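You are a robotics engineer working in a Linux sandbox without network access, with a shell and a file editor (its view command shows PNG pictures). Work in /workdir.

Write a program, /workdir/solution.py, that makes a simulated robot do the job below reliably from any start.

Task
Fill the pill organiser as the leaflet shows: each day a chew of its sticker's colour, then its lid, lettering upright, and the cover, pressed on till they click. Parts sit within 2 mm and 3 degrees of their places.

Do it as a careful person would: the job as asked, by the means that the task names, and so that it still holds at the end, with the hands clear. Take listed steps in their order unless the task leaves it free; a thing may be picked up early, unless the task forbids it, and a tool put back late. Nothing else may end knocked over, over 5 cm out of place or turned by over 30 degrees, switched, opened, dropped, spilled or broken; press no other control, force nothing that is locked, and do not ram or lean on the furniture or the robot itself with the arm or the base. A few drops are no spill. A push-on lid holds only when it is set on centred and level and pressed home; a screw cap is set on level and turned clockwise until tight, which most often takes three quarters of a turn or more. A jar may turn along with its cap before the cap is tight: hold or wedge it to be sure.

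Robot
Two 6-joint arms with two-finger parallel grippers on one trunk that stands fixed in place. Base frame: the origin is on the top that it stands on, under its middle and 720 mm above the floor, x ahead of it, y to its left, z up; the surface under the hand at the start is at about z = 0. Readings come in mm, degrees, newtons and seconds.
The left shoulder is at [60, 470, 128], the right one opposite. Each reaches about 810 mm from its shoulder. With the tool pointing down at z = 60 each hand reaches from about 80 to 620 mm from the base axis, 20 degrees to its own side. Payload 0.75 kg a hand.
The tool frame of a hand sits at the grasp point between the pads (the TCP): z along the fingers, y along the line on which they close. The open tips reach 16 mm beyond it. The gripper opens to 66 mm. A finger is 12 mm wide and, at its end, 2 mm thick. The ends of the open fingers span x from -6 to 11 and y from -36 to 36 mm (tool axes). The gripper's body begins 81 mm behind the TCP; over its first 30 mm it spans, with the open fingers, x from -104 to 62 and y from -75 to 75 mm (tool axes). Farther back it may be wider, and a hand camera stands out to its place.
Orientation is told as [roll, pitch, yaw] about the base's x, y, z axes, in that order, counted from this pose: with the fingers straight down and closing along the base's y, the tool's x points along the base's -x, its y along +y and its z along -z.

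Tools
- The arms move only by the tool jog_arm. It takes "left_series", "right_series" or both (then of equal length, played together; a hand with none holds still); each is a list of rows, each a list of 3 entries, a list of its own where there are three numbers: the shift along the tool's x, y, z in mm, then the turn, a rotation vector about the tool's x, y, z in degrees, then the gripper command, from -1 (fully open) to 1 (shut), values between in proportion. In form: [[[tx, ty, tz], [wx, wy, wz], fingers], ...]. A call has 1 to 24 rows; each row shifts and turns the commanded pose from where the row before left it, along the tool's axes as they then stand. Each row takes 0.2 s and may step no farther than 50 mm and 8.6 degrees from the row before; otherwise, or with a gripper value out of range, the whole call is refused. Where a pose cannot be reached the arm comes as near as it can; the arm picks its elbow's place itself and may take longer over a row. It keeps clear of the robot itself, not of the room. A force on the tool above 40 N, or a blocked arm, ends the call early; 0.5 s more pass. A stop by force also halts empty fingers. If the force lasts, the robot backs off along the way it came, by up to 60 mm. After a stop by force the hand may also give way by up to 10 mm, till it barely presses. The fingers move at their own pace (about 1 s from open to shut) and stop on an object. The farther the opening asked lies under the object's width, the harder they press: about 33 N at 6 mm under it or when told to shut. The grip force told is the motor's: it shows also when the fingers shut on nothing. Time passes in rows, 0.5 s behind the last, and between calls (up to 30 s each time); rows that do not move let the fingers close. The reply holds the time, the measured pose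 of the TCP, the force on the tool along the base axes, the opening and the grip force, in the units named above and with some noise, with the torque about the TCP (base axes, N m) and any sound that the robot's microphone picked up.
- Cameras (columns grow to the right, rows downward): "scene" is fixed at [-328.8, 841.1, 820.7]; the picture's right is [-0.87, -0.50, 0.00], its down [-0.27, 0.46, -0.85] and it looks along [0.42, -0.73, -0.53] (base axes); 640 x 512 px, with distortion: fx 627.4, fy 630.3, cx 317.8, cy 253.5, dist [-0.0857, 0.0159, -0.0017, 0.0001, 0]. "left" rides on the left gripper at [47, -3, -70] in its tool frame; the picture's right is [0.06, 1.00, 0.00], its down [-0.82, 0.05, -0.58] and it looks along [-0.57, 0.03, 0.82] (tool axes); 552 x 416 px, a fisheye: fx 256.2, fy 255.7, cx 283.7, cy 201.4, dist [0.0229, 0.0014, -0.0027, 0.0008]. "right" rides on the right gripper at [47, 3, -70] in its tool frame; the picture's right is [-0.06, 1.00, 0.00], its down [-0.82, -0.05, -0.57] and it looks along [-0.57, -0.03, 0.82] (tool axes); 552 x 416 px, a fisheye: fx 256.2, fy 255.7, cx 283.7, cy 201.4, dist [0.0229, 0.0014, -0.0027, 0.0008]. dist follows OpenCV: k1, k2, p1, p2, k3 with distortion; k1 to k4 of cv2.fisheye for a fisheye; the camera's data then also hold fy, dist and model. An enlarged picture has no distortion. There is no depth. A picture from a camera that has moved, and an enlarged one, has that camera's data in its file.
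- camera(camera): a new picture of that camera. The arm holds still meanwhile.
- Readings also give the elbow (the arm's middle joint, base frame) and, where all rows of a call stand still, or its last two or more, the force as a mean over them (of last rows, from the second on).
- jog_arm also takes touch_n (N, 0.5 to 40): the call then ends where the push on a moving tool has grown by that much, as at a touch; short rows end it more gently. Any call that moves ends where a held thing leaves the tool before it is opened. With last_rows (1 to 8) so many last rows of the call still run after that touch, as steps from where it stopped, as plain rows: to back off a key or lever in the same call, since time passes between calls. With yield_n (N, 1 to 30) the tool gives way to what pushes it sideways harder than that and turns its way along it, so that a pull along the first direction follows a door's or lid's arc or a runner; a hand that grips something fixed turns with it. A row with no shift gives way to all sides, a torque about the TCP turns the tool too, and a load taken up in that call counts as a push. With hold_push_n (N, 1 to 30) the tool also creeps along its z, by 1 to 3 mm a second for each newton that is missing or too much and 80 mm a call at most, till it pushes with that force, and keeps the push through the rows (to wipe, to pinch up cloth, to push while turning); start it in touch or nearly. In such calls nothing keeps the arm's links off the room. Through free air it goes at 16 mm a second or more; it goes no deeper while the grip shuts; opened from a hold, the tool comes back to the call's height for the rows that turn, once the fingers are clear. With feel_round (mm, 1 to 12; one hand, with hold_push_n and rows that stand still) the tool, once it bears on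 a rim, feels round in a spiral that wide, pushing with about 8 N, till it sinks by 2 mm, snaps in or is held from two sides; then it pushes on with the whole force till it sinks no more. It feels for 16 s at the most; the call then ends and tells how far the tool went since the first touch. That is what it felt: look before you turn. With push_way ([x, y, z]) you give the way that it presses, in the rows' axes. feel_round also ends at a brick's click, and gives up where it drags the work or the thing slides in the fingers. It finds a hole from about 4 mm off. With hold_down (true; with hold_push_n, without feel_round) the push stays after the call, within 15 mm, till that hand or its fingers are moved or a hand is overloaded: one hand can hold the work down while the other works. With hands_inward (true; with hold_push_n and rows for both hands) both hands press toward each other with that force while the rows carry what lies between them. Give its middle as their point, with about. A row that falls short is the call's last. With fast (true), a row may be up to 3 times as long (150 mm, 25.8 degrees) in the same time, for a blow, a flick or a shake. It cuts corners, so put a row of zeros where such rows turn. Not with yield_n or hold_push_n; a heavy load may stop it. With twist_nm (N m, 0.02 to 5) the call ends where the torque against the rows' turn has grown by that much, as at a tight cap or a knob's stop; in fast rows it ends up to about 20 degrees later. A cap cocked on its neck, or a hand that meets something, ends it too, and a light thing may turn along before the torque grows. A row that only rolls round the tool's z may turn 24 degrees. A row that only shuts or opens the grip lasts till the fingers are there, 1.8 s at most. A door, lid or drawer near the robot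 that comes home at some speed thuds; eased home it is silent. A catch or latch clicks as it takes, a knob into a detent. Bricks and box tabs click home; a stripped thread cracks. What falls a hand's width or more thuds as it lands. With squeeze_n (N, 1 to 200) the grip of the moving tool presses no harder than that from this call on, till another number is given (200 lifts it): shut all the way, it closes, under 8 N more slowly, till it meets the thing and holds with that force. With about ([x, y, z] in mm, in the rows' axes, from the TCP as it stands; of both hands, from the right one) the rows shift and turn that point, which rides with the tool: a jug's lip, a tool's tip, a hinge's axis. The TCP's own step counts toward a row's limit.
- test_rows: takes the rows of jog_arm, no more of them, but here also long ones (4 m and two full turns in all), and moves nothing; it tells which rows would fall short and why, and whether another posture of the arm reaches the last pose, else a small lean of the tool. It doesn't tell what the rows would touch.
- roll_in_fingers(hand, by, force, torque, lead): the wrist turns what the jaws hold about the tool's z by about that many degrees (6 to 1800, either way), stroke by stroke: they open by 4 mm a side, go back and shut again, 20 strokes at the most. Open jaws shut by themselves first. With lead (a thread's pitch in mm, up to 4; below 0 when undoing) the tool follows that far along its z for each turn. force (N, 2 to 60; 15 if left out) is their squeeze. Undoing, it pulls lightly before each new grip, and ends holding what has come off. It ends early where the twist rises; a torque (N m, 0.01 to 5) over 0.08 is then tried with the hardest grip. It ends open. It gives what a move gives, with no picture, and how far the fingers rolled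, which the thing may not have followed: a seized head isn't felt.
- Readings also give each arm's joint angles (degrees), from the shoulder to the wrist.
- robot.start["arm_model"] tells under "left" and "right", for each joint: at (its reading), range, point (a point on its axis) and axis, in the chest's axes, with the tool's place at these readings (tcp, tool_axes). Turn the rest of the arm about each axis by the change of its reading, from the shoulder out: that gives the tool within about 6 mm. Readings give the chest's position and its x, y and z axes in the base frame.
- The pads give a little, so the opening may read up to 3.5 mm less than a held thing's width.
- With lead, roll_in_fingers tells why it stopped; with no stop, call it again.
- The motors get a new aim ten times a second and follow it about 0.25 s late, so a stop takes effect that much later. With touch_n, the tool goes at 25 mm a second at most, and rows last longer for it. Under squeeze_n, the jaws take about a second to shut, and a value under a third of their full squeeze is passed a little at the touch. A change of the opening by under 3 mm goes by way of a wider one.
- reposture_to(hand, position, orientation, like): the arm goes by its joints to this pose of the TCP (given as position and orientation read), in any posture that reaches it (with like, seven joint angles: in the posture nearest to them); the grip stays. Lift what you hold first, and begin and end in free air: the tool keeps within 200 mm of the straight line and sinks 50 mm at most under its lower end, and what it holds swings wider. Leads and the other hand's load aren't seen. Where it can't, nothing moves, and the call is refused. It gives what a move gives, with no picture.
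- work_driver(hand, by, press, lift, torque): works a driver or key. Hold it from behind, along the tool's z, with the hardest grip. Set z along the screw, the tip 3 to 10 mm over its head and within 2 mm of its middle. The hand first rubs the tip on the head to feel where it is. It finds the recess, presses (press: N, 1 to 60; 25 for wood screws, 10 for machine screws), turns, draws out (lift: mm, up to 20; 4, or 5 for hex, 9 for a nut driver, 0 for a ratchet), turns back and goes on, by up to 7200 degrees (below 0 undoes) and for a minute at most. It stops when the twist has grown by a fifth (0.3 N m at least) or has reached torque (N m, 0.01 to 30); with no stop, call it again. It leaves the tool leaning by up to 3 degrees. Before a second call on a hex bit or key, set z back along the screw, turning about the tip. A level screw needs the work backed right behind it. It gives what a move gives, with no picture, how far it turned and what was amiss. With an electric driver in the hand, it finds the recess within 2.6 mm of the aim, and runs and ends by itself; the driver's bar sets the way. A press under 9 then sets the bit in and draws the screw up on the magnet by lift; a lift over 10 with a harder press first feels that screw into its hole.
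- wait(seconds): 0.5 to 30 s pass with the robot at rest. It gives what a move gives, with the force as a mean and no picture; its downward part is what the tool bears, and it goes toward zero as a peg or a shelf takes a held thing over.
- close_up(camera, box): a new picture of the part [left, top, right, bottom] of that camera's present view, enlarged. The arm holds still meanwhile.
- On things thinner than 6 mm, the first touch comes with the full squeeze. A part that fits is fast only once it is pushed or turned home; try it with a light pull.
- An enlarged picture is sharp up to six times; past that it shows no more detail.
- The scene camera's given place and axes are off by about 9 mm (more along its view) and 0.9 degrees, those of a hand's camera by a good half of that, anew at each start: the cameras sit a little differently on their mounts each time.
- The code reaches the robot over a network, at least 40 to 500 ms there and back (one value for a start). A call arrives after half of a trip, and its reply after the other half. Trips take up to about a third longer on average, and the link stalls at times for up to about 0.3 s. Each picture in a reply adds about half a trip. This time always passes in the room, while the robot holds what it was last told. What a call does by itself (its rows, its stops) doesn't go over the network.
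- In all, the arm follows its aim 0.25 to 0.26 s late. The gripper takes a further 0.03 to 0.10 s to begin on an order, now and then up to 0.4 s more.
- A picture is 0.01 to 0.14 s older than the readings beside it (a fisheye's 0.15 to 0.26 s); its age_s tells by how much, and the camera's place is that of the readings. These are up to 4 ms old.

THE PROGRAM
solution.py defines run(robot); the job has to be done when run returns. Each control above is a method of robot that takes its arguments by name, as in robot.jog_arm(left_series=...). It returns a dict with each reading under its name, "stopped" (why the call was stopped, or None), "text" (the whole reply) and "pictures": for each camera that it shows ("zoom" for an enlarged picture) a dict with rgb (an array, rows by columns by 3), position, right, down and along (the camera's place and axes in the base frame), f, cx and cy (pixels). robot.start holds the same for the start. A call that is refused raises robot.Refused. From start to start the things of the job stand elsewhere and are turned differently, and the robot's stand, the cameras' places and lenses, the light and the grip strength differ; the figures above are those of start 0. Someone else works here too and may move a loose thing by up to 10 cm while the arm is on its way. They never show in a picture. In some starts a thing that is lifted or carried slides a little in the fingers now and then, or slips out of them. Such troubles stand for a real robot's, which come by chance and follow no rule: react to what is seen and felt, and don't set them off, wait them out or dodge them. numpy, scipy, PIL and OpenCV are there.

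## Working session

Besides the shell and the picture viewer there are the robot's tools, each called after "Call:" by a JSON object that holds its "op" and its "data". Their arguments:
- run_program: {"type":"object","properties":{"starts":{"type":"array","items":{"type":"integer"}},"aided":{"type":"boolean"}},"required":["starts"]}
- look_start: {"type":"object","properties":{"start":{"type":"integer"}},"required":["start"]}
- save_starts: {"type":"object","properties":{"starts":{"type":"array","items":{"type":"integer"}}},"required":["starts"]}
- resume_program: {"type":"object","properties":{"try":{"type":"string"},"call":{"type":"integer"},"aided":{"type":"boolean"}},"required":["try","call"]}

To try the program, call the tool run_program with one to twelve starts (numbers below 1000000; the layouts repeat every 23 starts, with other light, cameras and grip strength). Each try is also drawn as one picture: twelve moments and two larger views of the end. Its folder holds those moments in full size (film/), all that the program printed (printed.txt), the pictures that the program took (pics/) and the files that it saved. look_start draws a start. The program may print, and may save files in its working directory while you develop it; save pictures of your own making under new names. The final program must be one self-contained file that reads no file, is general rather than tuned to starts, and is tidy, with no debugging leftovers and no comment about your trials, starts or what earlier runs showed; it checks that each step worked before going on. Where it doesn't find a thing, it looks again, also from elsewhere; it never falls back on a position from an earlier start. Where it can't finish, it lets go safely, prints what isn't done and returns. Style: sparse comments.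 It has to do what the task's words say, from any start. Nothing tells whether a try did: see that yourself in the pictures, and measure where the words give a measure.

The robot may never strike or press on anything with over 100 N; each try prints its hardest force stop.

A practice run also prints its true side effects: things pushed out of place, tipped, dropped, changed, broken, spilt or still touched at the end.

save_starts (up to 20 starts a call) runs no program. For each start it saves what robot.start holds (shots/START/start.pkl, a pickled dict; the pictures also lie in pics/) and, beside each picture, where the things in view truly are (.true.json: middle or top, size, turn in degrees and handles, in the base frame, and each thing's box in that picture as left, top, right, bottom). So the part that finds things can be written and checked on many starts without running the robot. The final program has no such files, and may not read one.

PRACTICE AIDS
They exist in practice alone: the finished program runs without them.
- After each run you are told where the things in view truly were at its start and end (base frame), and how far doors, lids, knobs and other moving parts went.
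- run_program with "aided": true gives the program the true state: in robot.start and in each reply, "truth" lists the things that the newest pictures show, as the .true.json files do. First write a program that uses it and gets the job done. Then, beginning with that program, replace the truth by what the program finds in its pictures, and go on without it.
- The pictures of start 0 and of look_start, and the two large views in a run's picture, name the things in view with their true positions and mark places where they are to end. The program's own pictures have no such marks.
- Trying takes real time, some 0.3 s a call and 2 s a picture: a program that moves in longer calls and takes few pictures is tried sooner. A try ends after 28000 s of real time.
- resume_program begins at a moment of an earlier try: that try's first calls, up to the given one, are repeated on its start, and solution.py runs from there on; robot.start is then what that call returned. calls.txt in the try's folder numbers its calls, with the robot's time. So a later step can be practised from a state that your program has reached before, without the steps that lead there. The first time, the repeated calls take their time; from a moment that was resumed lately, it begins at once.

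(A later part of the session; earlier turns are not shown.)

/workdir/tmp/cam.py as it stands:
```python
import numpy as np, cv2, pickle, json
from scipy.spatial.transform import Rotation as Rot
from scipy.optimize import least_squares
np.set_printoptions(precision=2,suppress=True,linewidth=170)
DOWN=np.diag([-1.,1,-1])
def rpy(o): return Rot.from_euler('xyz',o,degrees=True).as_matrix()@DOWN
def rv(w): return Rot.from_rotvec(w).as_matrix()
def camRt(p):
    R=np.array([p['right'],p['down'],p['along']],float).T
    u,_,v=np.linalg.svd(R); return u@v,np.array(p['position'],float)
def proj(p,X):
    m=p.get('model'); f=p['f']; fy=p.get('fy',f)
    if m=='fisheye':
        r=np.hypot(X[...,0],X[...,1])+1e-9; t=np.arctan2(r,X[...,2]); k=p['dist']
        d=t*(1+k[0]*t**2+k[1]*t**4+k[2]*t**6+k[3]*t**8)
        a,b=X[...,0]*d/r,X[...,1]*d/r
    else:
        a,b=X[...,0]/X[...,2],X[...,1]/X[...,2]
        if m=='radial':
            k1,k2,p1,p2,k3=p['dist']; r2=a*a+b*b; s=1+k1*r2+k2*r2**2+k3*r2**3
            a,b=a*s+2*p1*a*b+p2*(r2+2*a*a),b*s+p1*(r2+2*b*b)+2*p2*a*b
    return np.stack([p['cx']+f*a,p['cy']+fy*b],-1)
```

View /workdir/tmp/a.png

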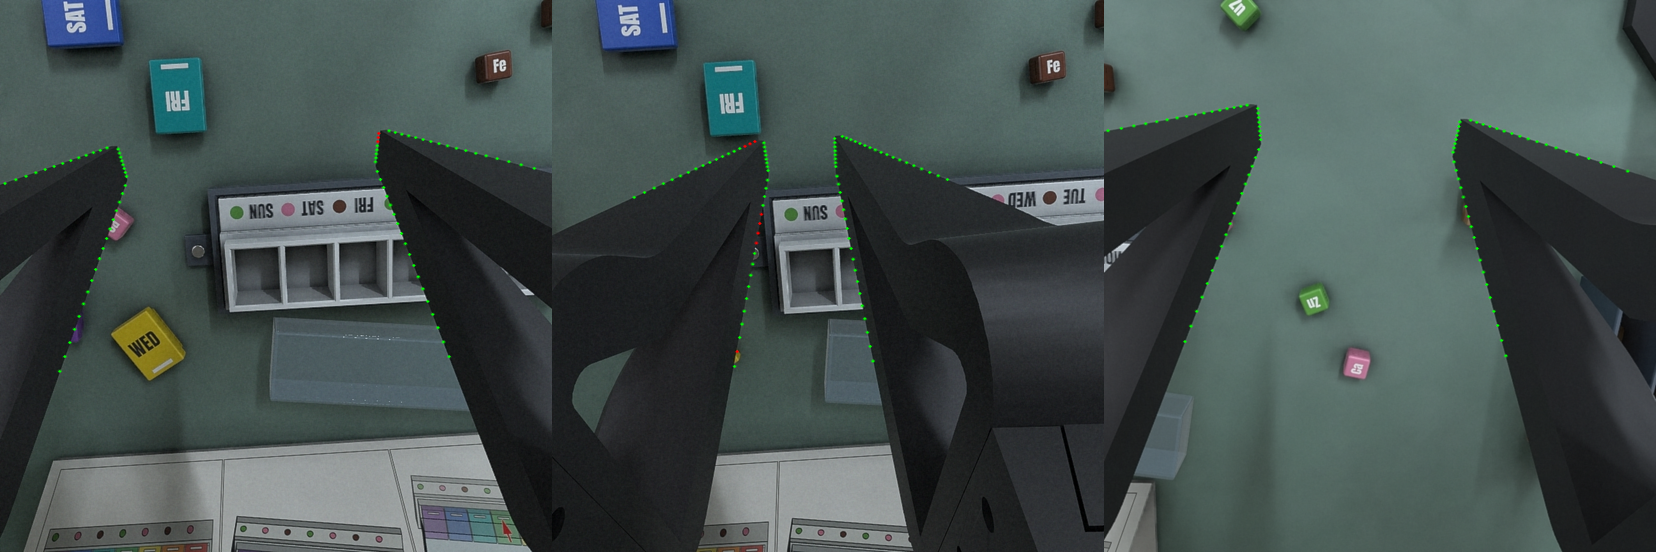

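```bash
cd /workdir; cat > tmp/geo3.py <<'E'
import sys; sys.path.insert(0,'tmp')
from cam import *
log=pickle.load(open('runs/006_start1/log.pkl','rb'))
Z=[r['pictures']['zoom'] for n,k,r in log if n=='close_up']
w=pickle.load(open('tmp/geo2.pkl','rb'))[20:26]; R,t=camRt(Z[0]); R=rv(w[:3])@R; t=t+w[3:]
out=[]
def show(k,c,yaw,L,box,z=3):
    im=cv2.resize(Z[k]['rgb'][...,::-1],None,fx=z,fy=z,interpolation=cv2.INTER_CUBIC); im=(255*(im/255)**.6).astype(np.uint8)
    for (hx,hy,y0,zz,col) in L:
        P=np.array([[-hx,y0-hy,zz],[hx,y0-hy,zz],[hx,y0+hy,zz],[-hx,y0+hy,zz]])@rv([0,0,np.radians(yaw)]).T+[*c,0]
        u=(proj(Z[k],(P-t)@R)+.5)*z-.5; cv2.polylines(im,[(u*16).astype(np.int32)],True,col,1,cv2.LINE_AA,4)
    out.append(cv2.resize(im[box[1]*z:box[3]*z,box[0]*z:box[2]*z],(840,600)))
L=[(17,24,0,15,(0,0,255)),(17,24,0,7,(0,0,255)),(15,19,0,0,(0,255,255)),(10,1.5,-19,15,(255,0,255))]
show(2,(122.8,-93.3),-55,L,(170,220,450,420)); show(5,(203,-277),90,L,(170,210,450,410))
show(3,(463,-138),-82,[(132,28,0,25,(0,0,255)),(132,28,0,0,(0,0,255)),(129,25,0,0,(0,255,255))],(170,250,450,450))
show(4,(414,141),129,[(9,9,0,14,(0,0,255)),(9,9,0,0,(0,0,255))],(210,250,410,393))
cv2.imwrite('tmp/a.png',np.vstack([np.hstack(out[:2]),np.hstack(out[2:])]))
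E
python3 tmp/geo3.py
```

```text
(no output)
```

View /workdir/tmp/a.png

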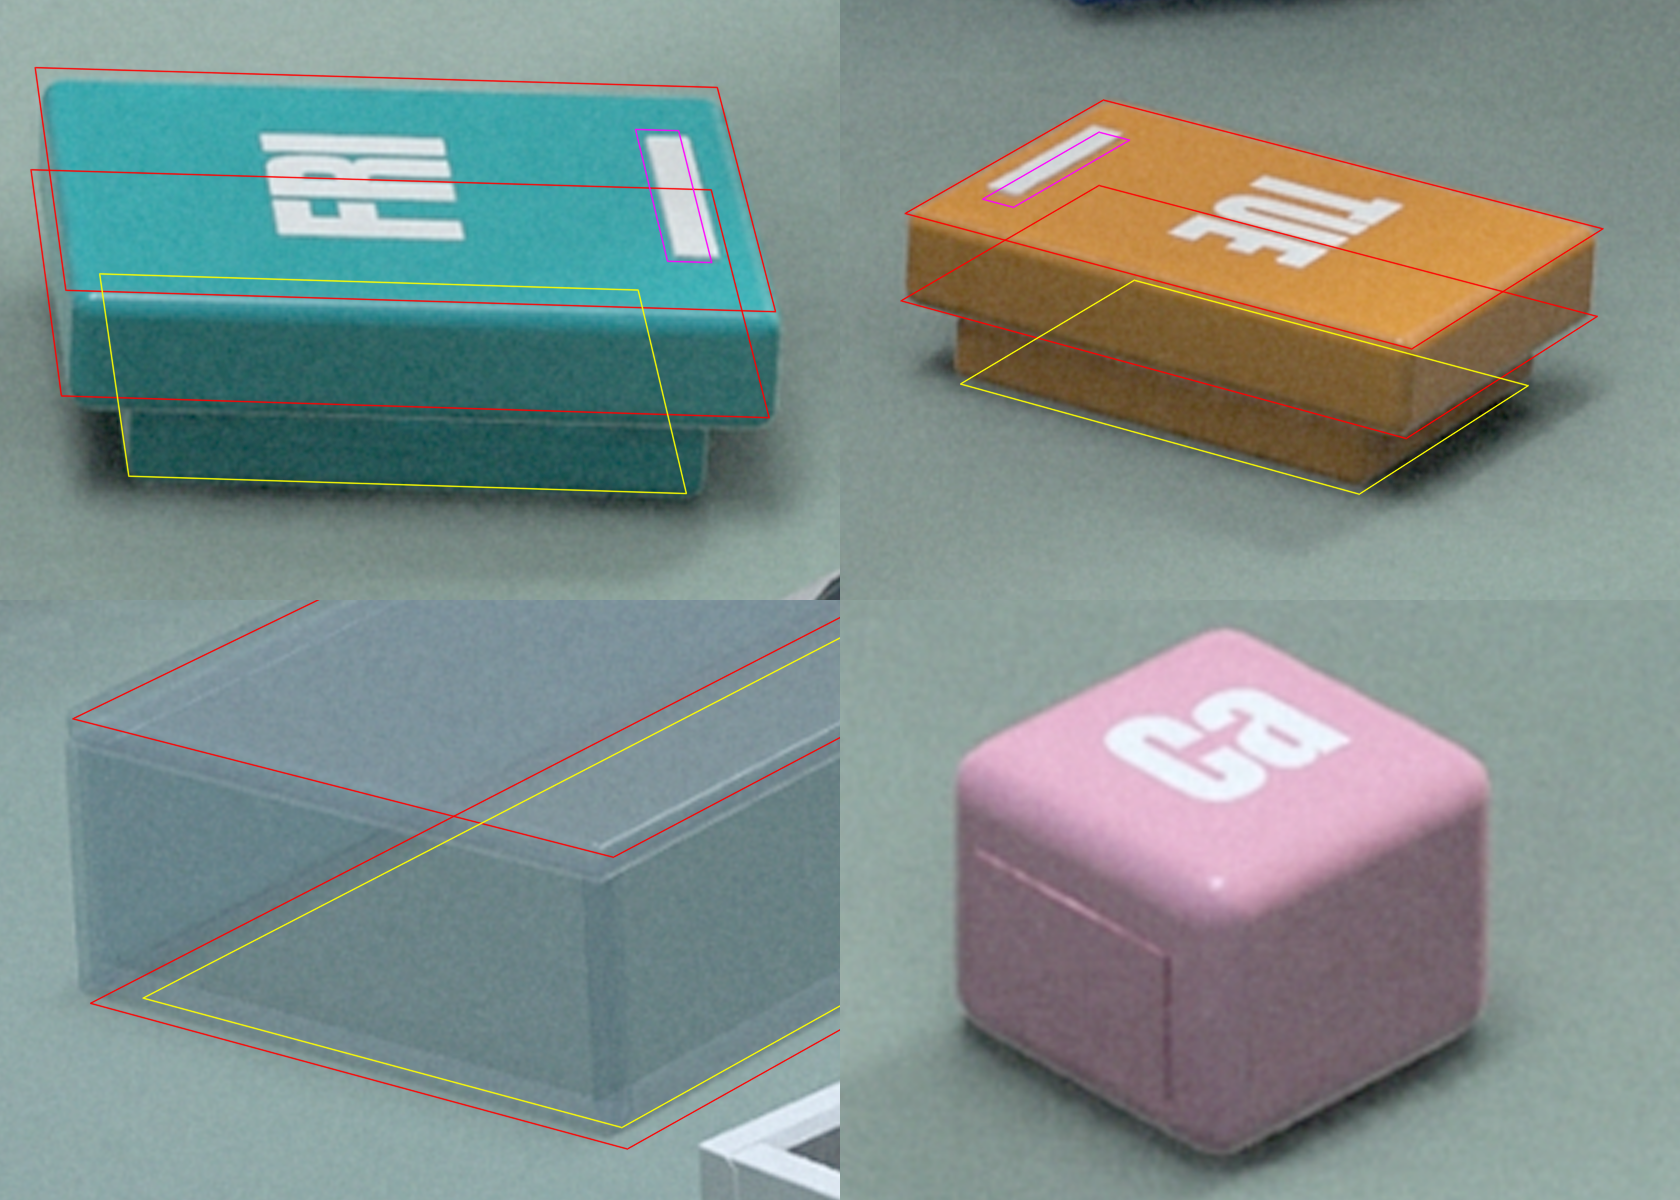

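```bash
cd /workdir; python3 - <<'E'
import json,os,collections
o=collections.defaultdict(dict)
for s in range(23):
    for c in('scene','left','right'):
        for x in json.load(open(f'shots/{s}/pics/000_{c}.true.json'))['things']:
            if not any(k in x['name'] for k in('chew',' lid','cover')): o[x['name']][(tuple(x['centre']),tuple(x['size']),x['yaw'])]=s
for k,v in o.items(): print(k,v)
for s in range(20,23):
    t=json.load(open(f'shots/{s}/pics/000_scene.true.json'))['things']
    print('   ',' | '.join(f"{x['name'][:6]} {x['centre'][0]:.0f},{x['centre'][1]:.0f},{x['yaw']:.0f}" for x in t))
E
mkdir -p src; cat > src/10_geom.py <<'E'
"""Fills the weekly pill organiser: a chew for each day, the seven lids, then the clear cover.

Lengths are in mm, angles in radians, poses are 4 x 4 matrices. Every part is found with the hand
cameras and placed by comparing it with the organiser in one and the same picture.
"""
import itertools

import cv2
import numpy as np
from scipy import ndimage
from scipy.spatial.transform import Rotation

DEG = np.pi / 180
DOWN = np.diag([-1.0, 1.0, -1.0])
DAYS = ["Monday", "Tuesday", "Wednesday", "Thursday", "Friday", "Saturday", "Sunday"]


class Trouble(Exception):
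    """A step did not work out."""


# ---------------------------------------------------------------- poses

def turn(vector):
    return cv2.Rodrigues(np.array(vector, float))[0]


def pose(place=(0, 0, 0), axes=None):
    T = np.eye(4)
    T[:3, 3] = place
    if axes is not None:
        T[:3, :3] = axes
    return T


def flat(x, y, z=0.0, yaw=0.0):
    return pose((x, y, z), turn((0, 0, yaw)))


def inv(T):
    return pose(-T[:3, :3].T @ T[:3, 3], T[:3, :3].T)


def apply(T, points):
    return np.asarray(points, float) @ T[:3, :3].T + T[:3, 3]


def step(v):
    return pose(v[:3], turn(v[3:]))


def unstep(T):
    return np.r_[T[:3, 3], Rotation.from_matrix(T[:3, :3]).as_rotvec()]


def raised(T, height):
    return pose((0, 0, height)) @ T


def heading(T):
    return np.arctan2(T[1, 0] - T[0, 1], T[0, 0] + T[1, 1])


def levelled(T):
    return flat(*T[:3, 3], heading(T))


def wrap(angle, period=2 * np.pi):
    return (angle + period / 2) % period - period / 2


def unit(v):
    return v / (np.linalg.norm(v, axis=-1, keepdims=True) + 1e-12)


def square_up(axes):
    u, _, v = np.linalg.svd(np.array(axes, float).T)
    return u @ v


def spread(shift, angle):
    """Standard deviations of a pose, given in mm and degrees."""
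    return np.r_[np.broadcast_to(shift, 3), np.broadcast_to(angle, 3) * DEG]


E
cat > src/20_shapes.py <<'E'
# ---------------------------------------------------------------- shapes
# An edge point is a row of: place (3), tangent (3), outward normal (3), sign of the outward step
# in brightness, weight, channel. A solid is six planes (outward normal, distance).

BRIGHT, TINT = 0, 1
TIP = np.array([4.2, 0.0, 16.0])
CELL_X, PITCH, FLOOR, RIM, SHOULDER = 12.0, 36.0, 10.0, 35.0, 23.0
CHEW_TOP, PLUG, LID_TOP, COVER_TOP = 14.0, 6.0, 14.0, 25.0


def cell_y(day):
    return (3 - day) * PITCH


def sticker(day):
    return np.array([-29.6, cell_y(day) - 11.5, 17.0])


def lid_seat(day):
    return flat(CELL_X, cell_y(day), RIM - PLUG, -np.pi / 2)


def block(x0, x1, y0, y1, z0, z1):
    return np.c_[np.vstack([np.eye(3), -np.eye(3)]), [x1, y1, z1, -x0, -y0, -z0]][None]


def carried(T, solids, grow=0.0):
    normal = solids[..., :3] @ T[:3, :3].T
    return np.concatenate([normal, (solids[..., 3] + normal @ T[:3, 3] + grow)[..., None]], -1)


def hidden(points, eye, solids):
    way = (eye - points) @ solids[..., :3].transpose(0, 2, 1)
    room = solids[:, None, :, 3] - points @ solids[..., :3].transpose(0, 2, 1)
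    at = room / np.where(np.abs(way) < 1e-9, 1e-9, way)
    enter = np.where(way < -1e-9, at, 0).max(-1).clip(0)
    leave = np.where(way >= -1e-9, at, 1).min(-1).clip(None, 1)
    return (leave > enter).any(0)


def line(a, b, out, gap, trim=1.5):
    a, b = np.array(a, float), np.array(b, float)
    length = np.linalg.norm(b - a)
    along = (b - a) / length
    at = np.linspace(trim, length - trim, max(2, int(length / gap)))
    return np.c_[a + at[:, None] * along, np.tile(np.r_[along, out], (len(at), 1))]


def frame(x0, x1, y0, y1, z, gap, trim=1.5):
    return np.vstack([line((x0, y0, z), (x1, y0, z), (0, -1, 0), gap, trim),
                      line((x1, y0, z), (x1, y1, z), (1, 0, 0), gap, trim),
                      line((x0, y1, z), (x1, y1, z), (0, 1, 0), gap, trim),
                      line((x0, y0, z), (x0, y1, z), (-1, 0, 0), gap, trim)])


def tagged(edges, sign, weight=1.0, channel=BRIGHT):
    return np.c_[edges, np.tile([sign, weight, channel], (len(edges), 1))]


def facing_away(edges, eye):
    return edges[((eye - edges[:, :3]) * edges[:, 6:9]).sum(1) < 0]


def outline(half, z0, z1, radius, eye, gap):
    """The silhouette of a box with rounded edges, as seen from the eye."""
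    core = np.r_[half, (z1 - z0) / 2] - radius
    middle = np.array([0, 0, (z0 + z1) / 2])
    found = [np.zeros((0, 9))]
    for k, a, b in itertools.product(range(3), (1, -1), (1, -1)):
        along, one, two = np.eye(3)[k], a * np.eye(3)[k - 1], b * np.eye(3)[k - 2]
        corner = middle + (one + two) * core
        view = eye - corner
        view -= along * (view @ along)
        side, sine = unit(np.cross(along, view)), radius / np.linalg.norm(view)
        for way in (side, -side):
            out = way * np.sqrt(1 - sine ** 2) + unit(view) * sine
            if out @ one >= 0 and out @ two >= 0:
                at = corner + radius * out
                found.append(line(at - along * core, at + along * core, out, gap, 0.5))
    return np.vstack(found)


def finger_edges(gap):
    found = []
    for side in (1, -1):
        mirror, y = np.array([1, side, 1]), gap / 2 - 0.1
        for start, way, length, out in (((9.2, y + 1.7, 16), (0.2, 0.444, -1), 38, (1, 0, 0)),
                                        ((9.2, y, 16), (-1, 0, 0), 10, (0, -1, 0)),
                                        ((-0.8, y, 16), (-0.358, 0.1, -1), 48, (0, -1, 0))):
            a = np.array(start) * mirror
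            found.append(line(a, a + length * np.array(way) * mirror, np.array(out) * mirror, 1.5))
    return tagged(np.vstack(found), 1)


def finger_solids(gap):
    y = gap / 2
    planes = np.array([(1, 0, 0.2, 12.4), (-1, 0, 0.358, 6.5), (0, 1, 0.444, y + 8.8),
                       (0, -1, -0.1, -y - 1.6), (0, 0, 1, 16), (0, 0, -1, 40)])
    planes /= np.linalg.norm(planes[:, :3], axis=1)[:, None]
    one = np.vstack([planes[None], block(-28, 29, y + 5, y + 26, -85, -34)])
    return np.vstack([one, one * [1, -1, 1, 1]])


ORGANISER = np.vstack([block(-47, 47, -139, 139, 0, 15), block(-16, 40, -132, 132, 0, SHOULDER),
                       block(-12, 36, -128, 128, 0, RIM)])
CHEW = block(-9, 9, -9, 9, 0, CHEW_TOP)
LID = np.vstack([block(-17, 17, -24, 24, PLUG, LID_TOP), block(-15.6, 15.6, -19.6, 19.6, 0, PLUG)])
COVER = block(-28, 28, -132, 132, 0, COVER_TOP)


def organiser_edges(eye):
    angle = np.arange(20) * np.pi / 10
    ring = np.c_[np.cos(angle), np.sin(angle), 0 * angle]
    found = []
    for day in range(7):
        found.append(tagged(frame(-8, 32, cell_y(day) - 16, cell_y(day) + 16, RIM, 2.5), 1))
        found.append(tagged(np.c_[sticker(day) + 4.72 * ring, np.cross([0, 0, 1], ring), ring], 1))
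    strip, shoulder = frame(-40, -16, -132, 132, 16, 3), frame(-16, 40, -132, 132, SHOULDER, 3)
    found += [tagged(frame(-12, 36, -128, 128, RIM, 3), -1, 0.4),
              tagged(facing_away(strip[strip[:, 6] < 1], eye), -1, 0.5),
              tagged(facing_away(shoulder[shoulder[:, 6] > -1], eye), -1, 0.5),
              tagged(facing_away(frame(-47, 47, -139, 139, 15, 4), eye), 1, 0.2)]
    edges = np.vstack(found)
    return edges[~hidden(edges[:, :3], eye, carried(np.eye(4), ORGANISER, -0.1))]


def chew_edges(eye):
    return tagged(outline((9, 9), 0, CHEW_TOP, 2.0, eye, 0.7), -1, 1, TINT)


def lid_edges(eye):
    cap = outline((17, 24), PLUG, LID_TOP, 1.2, eye, 1.2)
    beyond = unit(cap[:, :3] - eye) * 30 + cap[:, :3]
    cap = cap[~hidden(beyond, eye, LID[1:])]
    edges = tagged(cap, -1, 1, TINT)
    edges[edges[:, 2] < LID_TOP - 2, 10] = 0.4
    bar = frame(-10, 10, -21, -18, LID_TOP + 0.6, 1.0, 0.7)
    return np.vstack([edges, tagged(bar, 1, 0.7, TINT)])


E
cat > src/30_eye.py <<'E'
# ---------------------------------------------------------------- pictures

def sample(image, at):
    at = at.astype(np.float32)
    return cv2.remap(image, at[..., 0], at[..., 1], cv2.INTER_LINEAR, borderMode=cv2.BORDER_REPLICATE)


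class Eye:
    """A picture with its lens, the camera's place and the solids that block its view."""

    def __init__(self, picture):
        self.rgb = np.asarray(picture["rgb"], np.float32)
        self.soft = cv2.GaussianBlur(self.rgb, (0, 0), 0.9)
        self.size = np.array(self.rgb.shape[1::-1])
        self.focal = np.array([picture["f"], picture.get("fy", picture["f"])])
        self.centre = np.array([picture["cx"], picture["cy"]]) - 0.5
        self.model, self.dist = picture.get("model"), picture.get("dist")
        self.place = pose(picture["position"], square_up([picture[k] for k in ("right", "down", "along")]))
        self.blockers = np.zeros((0, 6, 4))

    def project(self, X):
        k = self.dist
        if self.model == "fisheye":
            r = np.hypot(X[..., 0], X[..., 1]) + 1e-9
            t = np.arctan2(r, X[..., 2])
            t = t * (1 + k[0] * t ** 2 + k[1] * t ** 4 + k[2] * t ** 6 + k[3] * t ** 8)
            return X[..., :2] * (t / r)[..., None] * self.focal + self.centre
        a = X[..., :2] / np.maximum(X[..., 2:], 1e-3)
        if self.model:
            r2 = np.minimum((a ** 2).sum(-1, keepdims=True), 1.5)
            a = a * (1 + k[0] * r2 + k[1] * r2 ** 2)
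        return a * self.focal + self.centre

    def shows(self, X, margin=4):
        at = self.project(X)
        inside = (at > margin).all(-1) & (at < self.size - 1 - margin).all(-1)
        return inside & (X[..., 2] > 0.5 * np.linalg.norm(X, axis=-1))

    def tint(self, colour, ground):
        """How far each pixel leans from the ground's hue toward the colour, whatever the shade."""
        ground = unit(np.asarray(ground, float))
        way = unit(colour - (colour @ ground) * ground)
        lean = self.soft @ way / (np.linalg.norm(self.soft, axis=2) + 12)
        return (150 * lean / (unit(colour) @ way) + 40).clip(0, 255).astype(np.float32)


class Fit:
    """Moves a shape till its edges lie on those of a picture. Poses are in the camera's frame."""

    def __init__(self, eye, shape, guess, sigma, reach, pivot=(0, 0, 0), tint=None, blockers=None):
        self.eye, self.shape, self.pivot = eye, shape, np.array(pivot, float)
        self.images = [np.ascontiguousarray(eye.soft[..., 1]), tint]
        self.blockers = eye.blockers if blockers is None else blockers
        self.pose, self.info, self.share, self.count = guess, np.zeros((6, 6)), 0.0, 0
        self.scale = eye.focal[0] / np.linalg.norm(apply(guess, pivot))
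        prior, v, about = np.diag(1 / np.square(sigma)), np.zeros(6), pose(pivot)
        first = int(np.clip(reach * self.scale, 4, 60))
        for stage, span in enumerate([first] + [s for s in (16, 8) if s < 0.7 * first] + [5, 3, 3]):
            edges, seen, normal, weight, shift = self.search(span, stage == 0)
            if (weight > 0).sum() < 8:
                self.share, self.count = 0.0, 0
                return
            width = max(0.5, 0.15 * span)
            for k in range(6):
                miss, slope = self.misses(edges, seen, normal)
                odd = (miss - shift) / (2 * width) if k == 0 else miss / width
                w = weight / (1 + odd ** 2) ** 2
                self.info = (slope.T * w) @ slope
                v = v + np.linalg.solve(self.info + prior, slope.T @ (w * miss) - prior @ v)
                self.pose = guess @ about @ step(v) @ inv(about)
        self.edges, self.agree = edges, (weight > 0) & (np.abs(miss) < max(1.0, 0.25 * self.scale))
        self.count, self.share = int(self.agree.sum()), np.average(self.agree, weights=edges[:, 10])

    def misses(self, edges, seen, normal):
        X = apply(self.pose, edges[:, :3])
        at = self.eye.project(X)
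        pull = np.stack([((self.eye.project(X + 0.01 * axis) - at) * normal).sum(1) * 100
                         for axis in self.pose[:3, :3].T], 1)
        return ((seen - at) * normal).sum(1), np.c_[pull, np.cross(edges[:, :3] - self.pivot, pull)]

    def search(self, span, coarse):
        eye, R = self.eye, self.pose[:3, :3]
        edges = self.shape(inv(self.pose)[:3, 3])
        X = apply(self.pose, edges[:, :3])
        keep = eye.shows(X) & ~hidden(X, np.zeros(3), self.blockers)
        edges, X = edges[keep], X[keep]
        if len(edges) < 8:
            return edges, None, None, np.zeros(0), None
        at = eye.project(X)
        along = unit(eye.project(X + 0.1 * edges[:, 3:6] @ R.T) - at)
        normal = along[:, ::-1] * [1, -1]
        normal *= np.sign(((eye.project(X + 0.1 * edges[:, 6:9] @ R.T) - at) * normal).sum(1) + 1e-12)[:, None]
        offsets = np.arange(-span - 1, span + 1.1, 0.5)
        profile = np.zeros((len(edges), len(offsets)), np.float32)
        for channel, image in enumerate(self.images):
            rows = edges[:, 11] == channel
            if rows.any():
                across = at[rows, None] + offsets[:, None] * normal[rows, None]
                profile[rows] = np.mean([sample(image, across + a * along[rows, None]) for a in (-1.5, 0, 1.5)], 0)
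        rise = (profile[:, 3:-1] - profile[:, 1:-3]) * edges[:, 9:10]
        contrast = 4 * rise / (profile[:, 4:] + profile[:, :-4] + 20)
        score, offsets, rows = np.sqrt(contrast.clip(0, 0.4)), offsets[2:-2], np.arange(len(edges))
        shift, width = np.zeros(len(edges)), 0.7 * span
        if coarse:
            grid = np.stack(np.meshgrid(*[np.linspace(-span, span, min(2 * span + 1, 49))] * 2), -1).reshape(-1, 2)
            grid = grid[np.hypot(*grid.T) <= span]
            column = np.rint(2 * (grid @ normal.T + span)).astype(int).clip(0, len(offsets) - 1)
            votes = ndimage.gaussian_filter1d(score, 1.5 + 0.1 * span, axis=1)[rows, column] @ edges[:, 10]
            shift, width = normal @ grid[votes.argmax()], 2.5 + 0.15 * span
        peak = (rise[:, 1:-1] >= rise[:, :-2]) & (rise[:, 1:-1] > rise[:, 2:]) & (contrast[:, 1:-1] > 0.03)
        merit = peak * score[:, 1:-1] * np.exp(-0.5 * ((offsets[1:-1] - shift[:, None]) / width) ** 2)
        best = merit.argmax(1) + 1
        a, b, c = (rise[rows, best + k] for k in (-1, 0, 1))
        found = offsets[best] + (0.25 * (a - c) / np.minimum(a - 2 * b + c, -1e-6)).clip(-0.5, 0.5)
        weight = (merit.max(1) > 0.02) * edges[:, 10] * (contrast[rows, best] / 0.15).clip(0, 1)
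        return edges, at + found[:, None] * normal, normal, weight, shift


E
cat > src/40_arm.py <<'E'
# ---------------------------------------------------------------- arms

JOINTS = [0, 1, 3, 4, 5, 6]
FRICTION = np.array([0.13, 0.55, 0.22, 0.14, 0.12, 0.17]) * DEG
# What is learnt of an arm: joint offsets, sag of four joints, errors of the camera's mount and of the foot.
ARM_DOUBT = np.r_[np.array([1.2, 1.2, 1.5, 2, 2, 2]) * DEG, [0.002, 0.003, 0.01, 0.01],
                  spread(0.5, 0.3), spread(1.5, 0.15)]


class Arm:
    def __init__(self, robot, side):
        self.robot, self.side = robot, side
        start = robot.start
        model, chest = start["arm_model"][side], pose(start["chest position"], square_up(start["chest axes"]))
        self.zero = np.radians(model["at"])[JOINTS]
        self.limits = np.radians(model["range"])[JOINTS]
        self.points = apply(chest, model["point"])[JOINTS]
        self.axes = unit(np.array(model["axis"])[JOINTS] @ chest[:3, :3].T)
        self.tool = chest @ pose(model["tcp"], square_up(model["tool_axes"]))
        self.shoulder = self.points[1]
        self.errors = np.zeros(len(ARM_DOUBT))
        self.lag = np.zeros(6)
        self.opening = 66.0
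        self.read(start)
        self.mount = inv(self.chain(self.q)[0]) @ Eye(start["pictures"][side]).place
        self.lens = Eye(start["pictures"][side])

    def chain(self, q):
        """The tool's pose for these joint angles, and each joint's axis and place."""
        R, t, axes, points = np.eye(3), np.zeros(3), [], []
        for axis, point, angle in zip(self.axes, self.points, q - self.zero):
            axes.append(R @ axis)
            points.append(R @ point + t)
            r = turn(axis * angle)
            t, R = t + R @ (point - r @ point), R @ r
        return pose(t, R) @ self.tool, np.array(axes), np.array(points)

    def true(self, q, errors=None):
        """Where the hand really is when the joints read q."""
        errors = self.errors if errors is None else errors
        T, axes, points = self.chain(q)
        weights = [(2, 6, points[1:3].mean(0)), (3, 8, points[2:5:2].mean(0)), (5, 10, (points[4] + T[:3, 3]) / 2)]
        load = np.zeros(6)
        for joints, newtons, at in weights:
            arm = at - points[:joints]
            load[:joints] += newtons / 1000 * (arm[:, 0] * axes[:joints, 1] - arm[:, 1] * axes[:joints, 0])
        return step(errors[16:]) @ self.chain(q + errors[:6] + np.r_[0, errors[6:10], 0] * load)[0]

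    def jacobian(self, q, point):
        _, axes, points = self.chain(q)
        return np.vstack([np.cross(axes, point - points).T, axes.T])

    def solve(self, target, q, model=None):
        """Joint readings near q that put the hand at the target, or None."""
        q = np.array(q)
        for _ in range(25):
            T = (model or self.true)(q)
            miss = np.r_[target[:3, 3] - T[:3, 3], unstep(target @ inv(T))[3:]]
            if np.abs(miss * [1, 1, 1, 200, 200, 200]).max() < 0.02:
                return q
            change = np.linalg.solve(self.jacobian(q, T[:3, 3]) + 1e-9 * np.eye(6), miss)
            q += change * min(1, 0.35 / np.abs(change).max())
            q[2] = max(q[2], 0.01)
        return None

    def posture(self, target, elbow=12 * DEG):
        """The elbow-up posture for a pose, or None where it is out of reach."""
        wrist = apply(target, (0, 0, -200)) - self.shoulder
        if np.linalg.norm(wrist) > 625:
            return None
        bend = 2 * np.arccos(min(np.linalg.norm(wrist) / 606, 0.97))
        rise = np.arctan2(wrist[2], np.hypot(*wrist[:2]))
        swing = np.arctan2(wrist[1], wrist[0]) * np.sign(self.axes[0, 2])
        q = np.array([swing, 79 * DEG - rise - bend / 2, bend, 0, np.pi / 2 + rise - bend / 2, 0])
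        rest = inv(self.chain(q)[0]) @ target
        q[5] = heading(rest) * np.sign(self.axes[5] @ self.tool[:3, 2])
        q = self.solve(target, q)
        if q is None:
            return None
        q[5] = wrap(q[5])
        inside = (q > self.limits[:, 0] + 4 * DEG).all() and (q < self.limits[:, 1] - 4 * DEG).all()
        return q if inside and q[2] > elbow and abs(q[3]) < 80 * DEG else None

    def read(self, reply):
        self.reply, name = reply, self.side + "_"
        told = pose(reply[name + "position"],
                    Rotation.from_euler("xyz", reply[name + "orientation"], degrees=True).as_matrix() @ DOWN)
        self.q = self.refined(told, np.radians(reply[name + "joint angles"])[JOINTS])
        self.gap = reply[name + "finger_gap"]

    def refined(self, told, q):
        """Joint angles made finer by the told pose, which has more digits."""
        T = self.chain(q)[0]
        weight = 1 / spread(0.07, 0.04)
        J = self.jacobian(q, T[:3, 3]) * weight[:, None]
        miss = np.r_[told[:3, 3] - T[:3, 3], unstep(told @ inv(T))[3:]] * weight
        return q + np.linalg.solve(J.T @ J + np.eye(6) / (0.3 * DEG) ** 2, J.T @ miss)

    @property
    def hand(self):
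        return self.true(self.q)

    def camera(self, q=None, errors=None):
        errors = self.errors if errors is None else errors
        return self.true(self.q if q is None else q, errors) @ self.mount @ step(errors[10:16])

    def rows(self, commands):
        poses = [self.chain(q)[0] for q in [self.q + self.lag] + commands]
        steps = [unstep(inv(a) @ b) for a, b in zip(poses, poses[1:])]
        return [[v[:3].tolist(), np.degrees(v[3:]).tolist(), 1 - self.opening / 33] for v in steps]

    def jog(self, rows, **options):
        reply = self.robot.jog_arm(**{self.side + "_series": rows}, **options)
        self.read(reply)
        return reply

    def follow(self, path, **options):
        """Plays joint angles; each joint is led by its friction in the way it goes."""
        for first in range(0, len(path), 24):
            part, commands = path[first:first + 24], []
            start, last, lead = self.q, self.q, self.lag
            for q in part:
                way = np.abs(q - last) > 0.03 * DEG
                lead, last = np.where(way, np.sign(q - last) * FRICTION, lead), np.where(way, q, last)
                commands.append(last + lead)
            reply = self.jog(self.rows(commands), **options)
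            if reply["stopped"]:
                self.lag = np.zeros(6)
                return reply
            self.lag = np.clip(commands[-1] - self.q, -FRICTION, FRICTION)
            slid = (self.q - start) * np.sign(lead) > 0.12 * DEG
            self.lag = np.where(slid, lead, self.lag)
        return reply

    def straight(self, q, target, stride):
        start = self.true(q)
        swing = unstep(inv(start) @ target)[3:]
        count = int(max(np.linalg.norm(target[:3, 3] - start[:3, 3]) / stride, np.linalg.norm(swing) / (6 * DEG))) + 1
        path = []
        for share in np.arange(1, count + 1) / count:
            q = self.solve(pose(start[:3, 3] + share * (target[:3, 3] - start[:3, 3]),
                                start[:3, :3] @ turn(swing * share)), q)
            if q is None:
                raise Trouble(f"the {self.side} arm does not reach")
            path.append(q)
        return self.dense([self.q if not path else path[0]] + path)[0:] if False else path

    def sweep(self, q, goal):
        """A way by the joints, in strides that the rows allow."""
        poses = [self.chain(q + (goal - q) * s)[0] for s in np.linspace(0, 1, 9)]
        steps = np.array([unstep(inv(a) @ b) for a, b in zip(poses, poses[1:])])
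        count = int(8 * max(np.linalg.norm(steps[:, :3], axis=1).max() / 36,
                            np.linalg.norm(steps[:, 3:], axis=1).max() / (7.2 * DEG))) + 1
        return [q + (goal - q) * k / count for k in range(1, count + 1)]

    def run(self, path):
        reply = self.follow(path)
        if reply["stopped"]:
            raise Trouble(f"the {self.side} arm was stopped: {reply['stopped']}")

    def move(self, target, stride=20):
        self.run(self.straight(self.q, target, stride))

    def route(self, target, height):
        """Up to the tips' travelling height, across, and down to the target."""
        goal = self.posture(target, 4 * DEG)
        if goal is None:
            raise Trouble(f"the {self.side} arm does not reach")
        start, end = self.ascent(self.q, height), self.ascent(goal, height)
        return start[1:] + self.sweep(start[-1], end[-1]) + end[-2::-1]

    def ascent(self, q, height):
        """Rises; at full stretch the hand also draws in toward the shoulder."""
        path = [q]
        while (lack := height - apply(T := self.true(path[-1]), TIP)[2]) > 1:
            inward = unit(np.r_[(self.shoulder - T[:3, 3])[:2], 0])
            for pull in (0, 6, 12, 20):
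                q = self.solve(pose(inward * pull + (0, 0, min(lack, 24))) @ T, path[-1])
                if q is not None and q[2] > min(14 * DEG, path[-1][2] - DEG) and abs(q[2] - path[-1][2]) < 15 * DEG:
                    break
            else:
                break
            path.append(q)
        return path

    def travel(self, target, height=85):
        self.run(self.route(target, height))

    def settle(self, target, point=TIP, within=0.4, lever=30, tries=8):
        """Nudges the joints till the point of the hand is at its place in the target pose."""
        weight = np.r_[1, 1, 0.7, lever, lever, lever]
        for k in range(tries + 1):
            hand = self.hand
            at = apply(hand, point)
            miss = np.r_[apply(target, point) - at, unstep(target @ inv(hand))[3:]] * weight
            if np.linalg.norm(miss) < within or k == tries:
                return np.linalg.norm(miss)
            J = self.jacobian(self.q, at) * weight[:, None]
            change = np.linalg.solve(J.T @ J + 6 ** 2 * np.eye(6), J.T @ miss)
            reach = np.abs(J @ change / weight * [1, 1, 1, 250, 250, 250]).max()
            self.run([self.q + change * min(0.85, 15 / reach)])

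    def fingers(self, opening, squeeze=None):
        self.opening = float(np.clip(opening, 0, 66))
        options = {} if squeeze is None else {"squeeze_n": squeeze}
        return self.jog([[[0, 0, 0], [0, 0, 0], 1 - self.opening / 33]] * 2, **options)

    def look(self, points=None):
        """A picture from the hand's camera, enlarged to the given points if there are any."""
        if points is None:
            eye = Eye(self.robot.camera(camera=self.side)["pictures"][self.side])
        else:
            at = self.lens.project(apply(inv(self.camera()), points))
            low, high = np.maximum(at.min(0), (60, 0)), np.minimum(at.max(0), self.lens.size - (60, 0))
            half = np.clip((high - low).max() / 2, 45, 150)
            middle = np.clip((low + high) / 2, half, self.lens.size - half)
            box = [int(v) for v in np.r_[middle - half, middle + half]]
            eye = Eye(self.robot.close_up(camera=self.side, box=box)["pictures"]["zoom"])
        eye.q = self.q = self.refined(eye.place @ inv(self.mount_told), self.q)
        eye.place = self.camera()
        eye.blockers = carried(inv(eye.place) @ self.hand, finger_solids(self.gap), 0.7)
        return eye


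E
```

```text
pill organiser {((318.0, -90.0, 20.0), (264.0, 80.0, 30.0), -90.0): 20, ((318.0, -40.0, 20.0), (264.0, 80.0, 30.0), -90.0): 15, ((318.0, -140.0, 20.0), (264.0, 80.0, 30.0), -90.0): 5, ((268.0, -40.0, 20.0), (264.0, 80.0, 30.0), -90.0): 21, ((268.0, -140.0, 20.0), (264.0, 80.0, 30.0), -90.0): 18}
price ticket {((230.0, 354.0, 29.0), (60.0, 2.0, 42.0), -90.0): 2}
leaflet {((660.0, -123.0, 133.0), (420.0, 193.0, 265.0), -90.0): 2}
lane divider {((377.0, 379.0, 30.0), (4.0, 189.0, 44.0), -90.0): 7, ((377.0, 479.0, 30.0), (4.0, 189.0, 44.0), -90.0): 19, ((327.0, 457.0, 30.0), (4.0, 189.0, 44.0), -90.0): 22}
    calciu 115,-74,-77 | iron c 329,226,106 | calciu 221,5,101 | zinc c 228,62,64 | iron c 403,89,172 | calciu 136,81,175 | zinc c 278,94,79 | monday 407,-407,167 | tuesda 292,-323,65 | wednes 169,-133,12 | thursd 195,-218,-90 | friday 232,-63,1 | saturd 155,-18,-47 | sunday 110,-334,4 | organi 442,-115,-90 | pill o 318,-90,-90
    calciu 30,186,38 | iron c 164,135,33 | calciu 236,182,-70 | zinc c 368,55,-121 | iron c 222,246,173 | calciu 144,-59,-116 | zinc c 200,289,-41 | monday 328,-483,33 | tuesda 531,-305,-59 | wednes 318,-243,-7 | thursd 159,-120,-133 | friday 134,71,-69 | saturd 195,-247,-68 | sunday 50,-290,99 | organi 414,-108,-104 | pill o 268,-40,-90
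    calciu 85,9,26 | iron c 306,260,24 | calciu 56,244,-13 | zinc c 124,-32,119 | iron c 130,22,152 | calciu 157,133,-64 | zinc c 319,126,-32 | monday 146,-298,127 | tuesda 93,-141,-179 | wednes 326,-356,26 | thursd 159,-142,-80 | friday 384,-442,-15 | saturd 279,-453,-108 | sunday 393,-183,-76 | organi 392,8,-91 | lane d 327,457,-90
```

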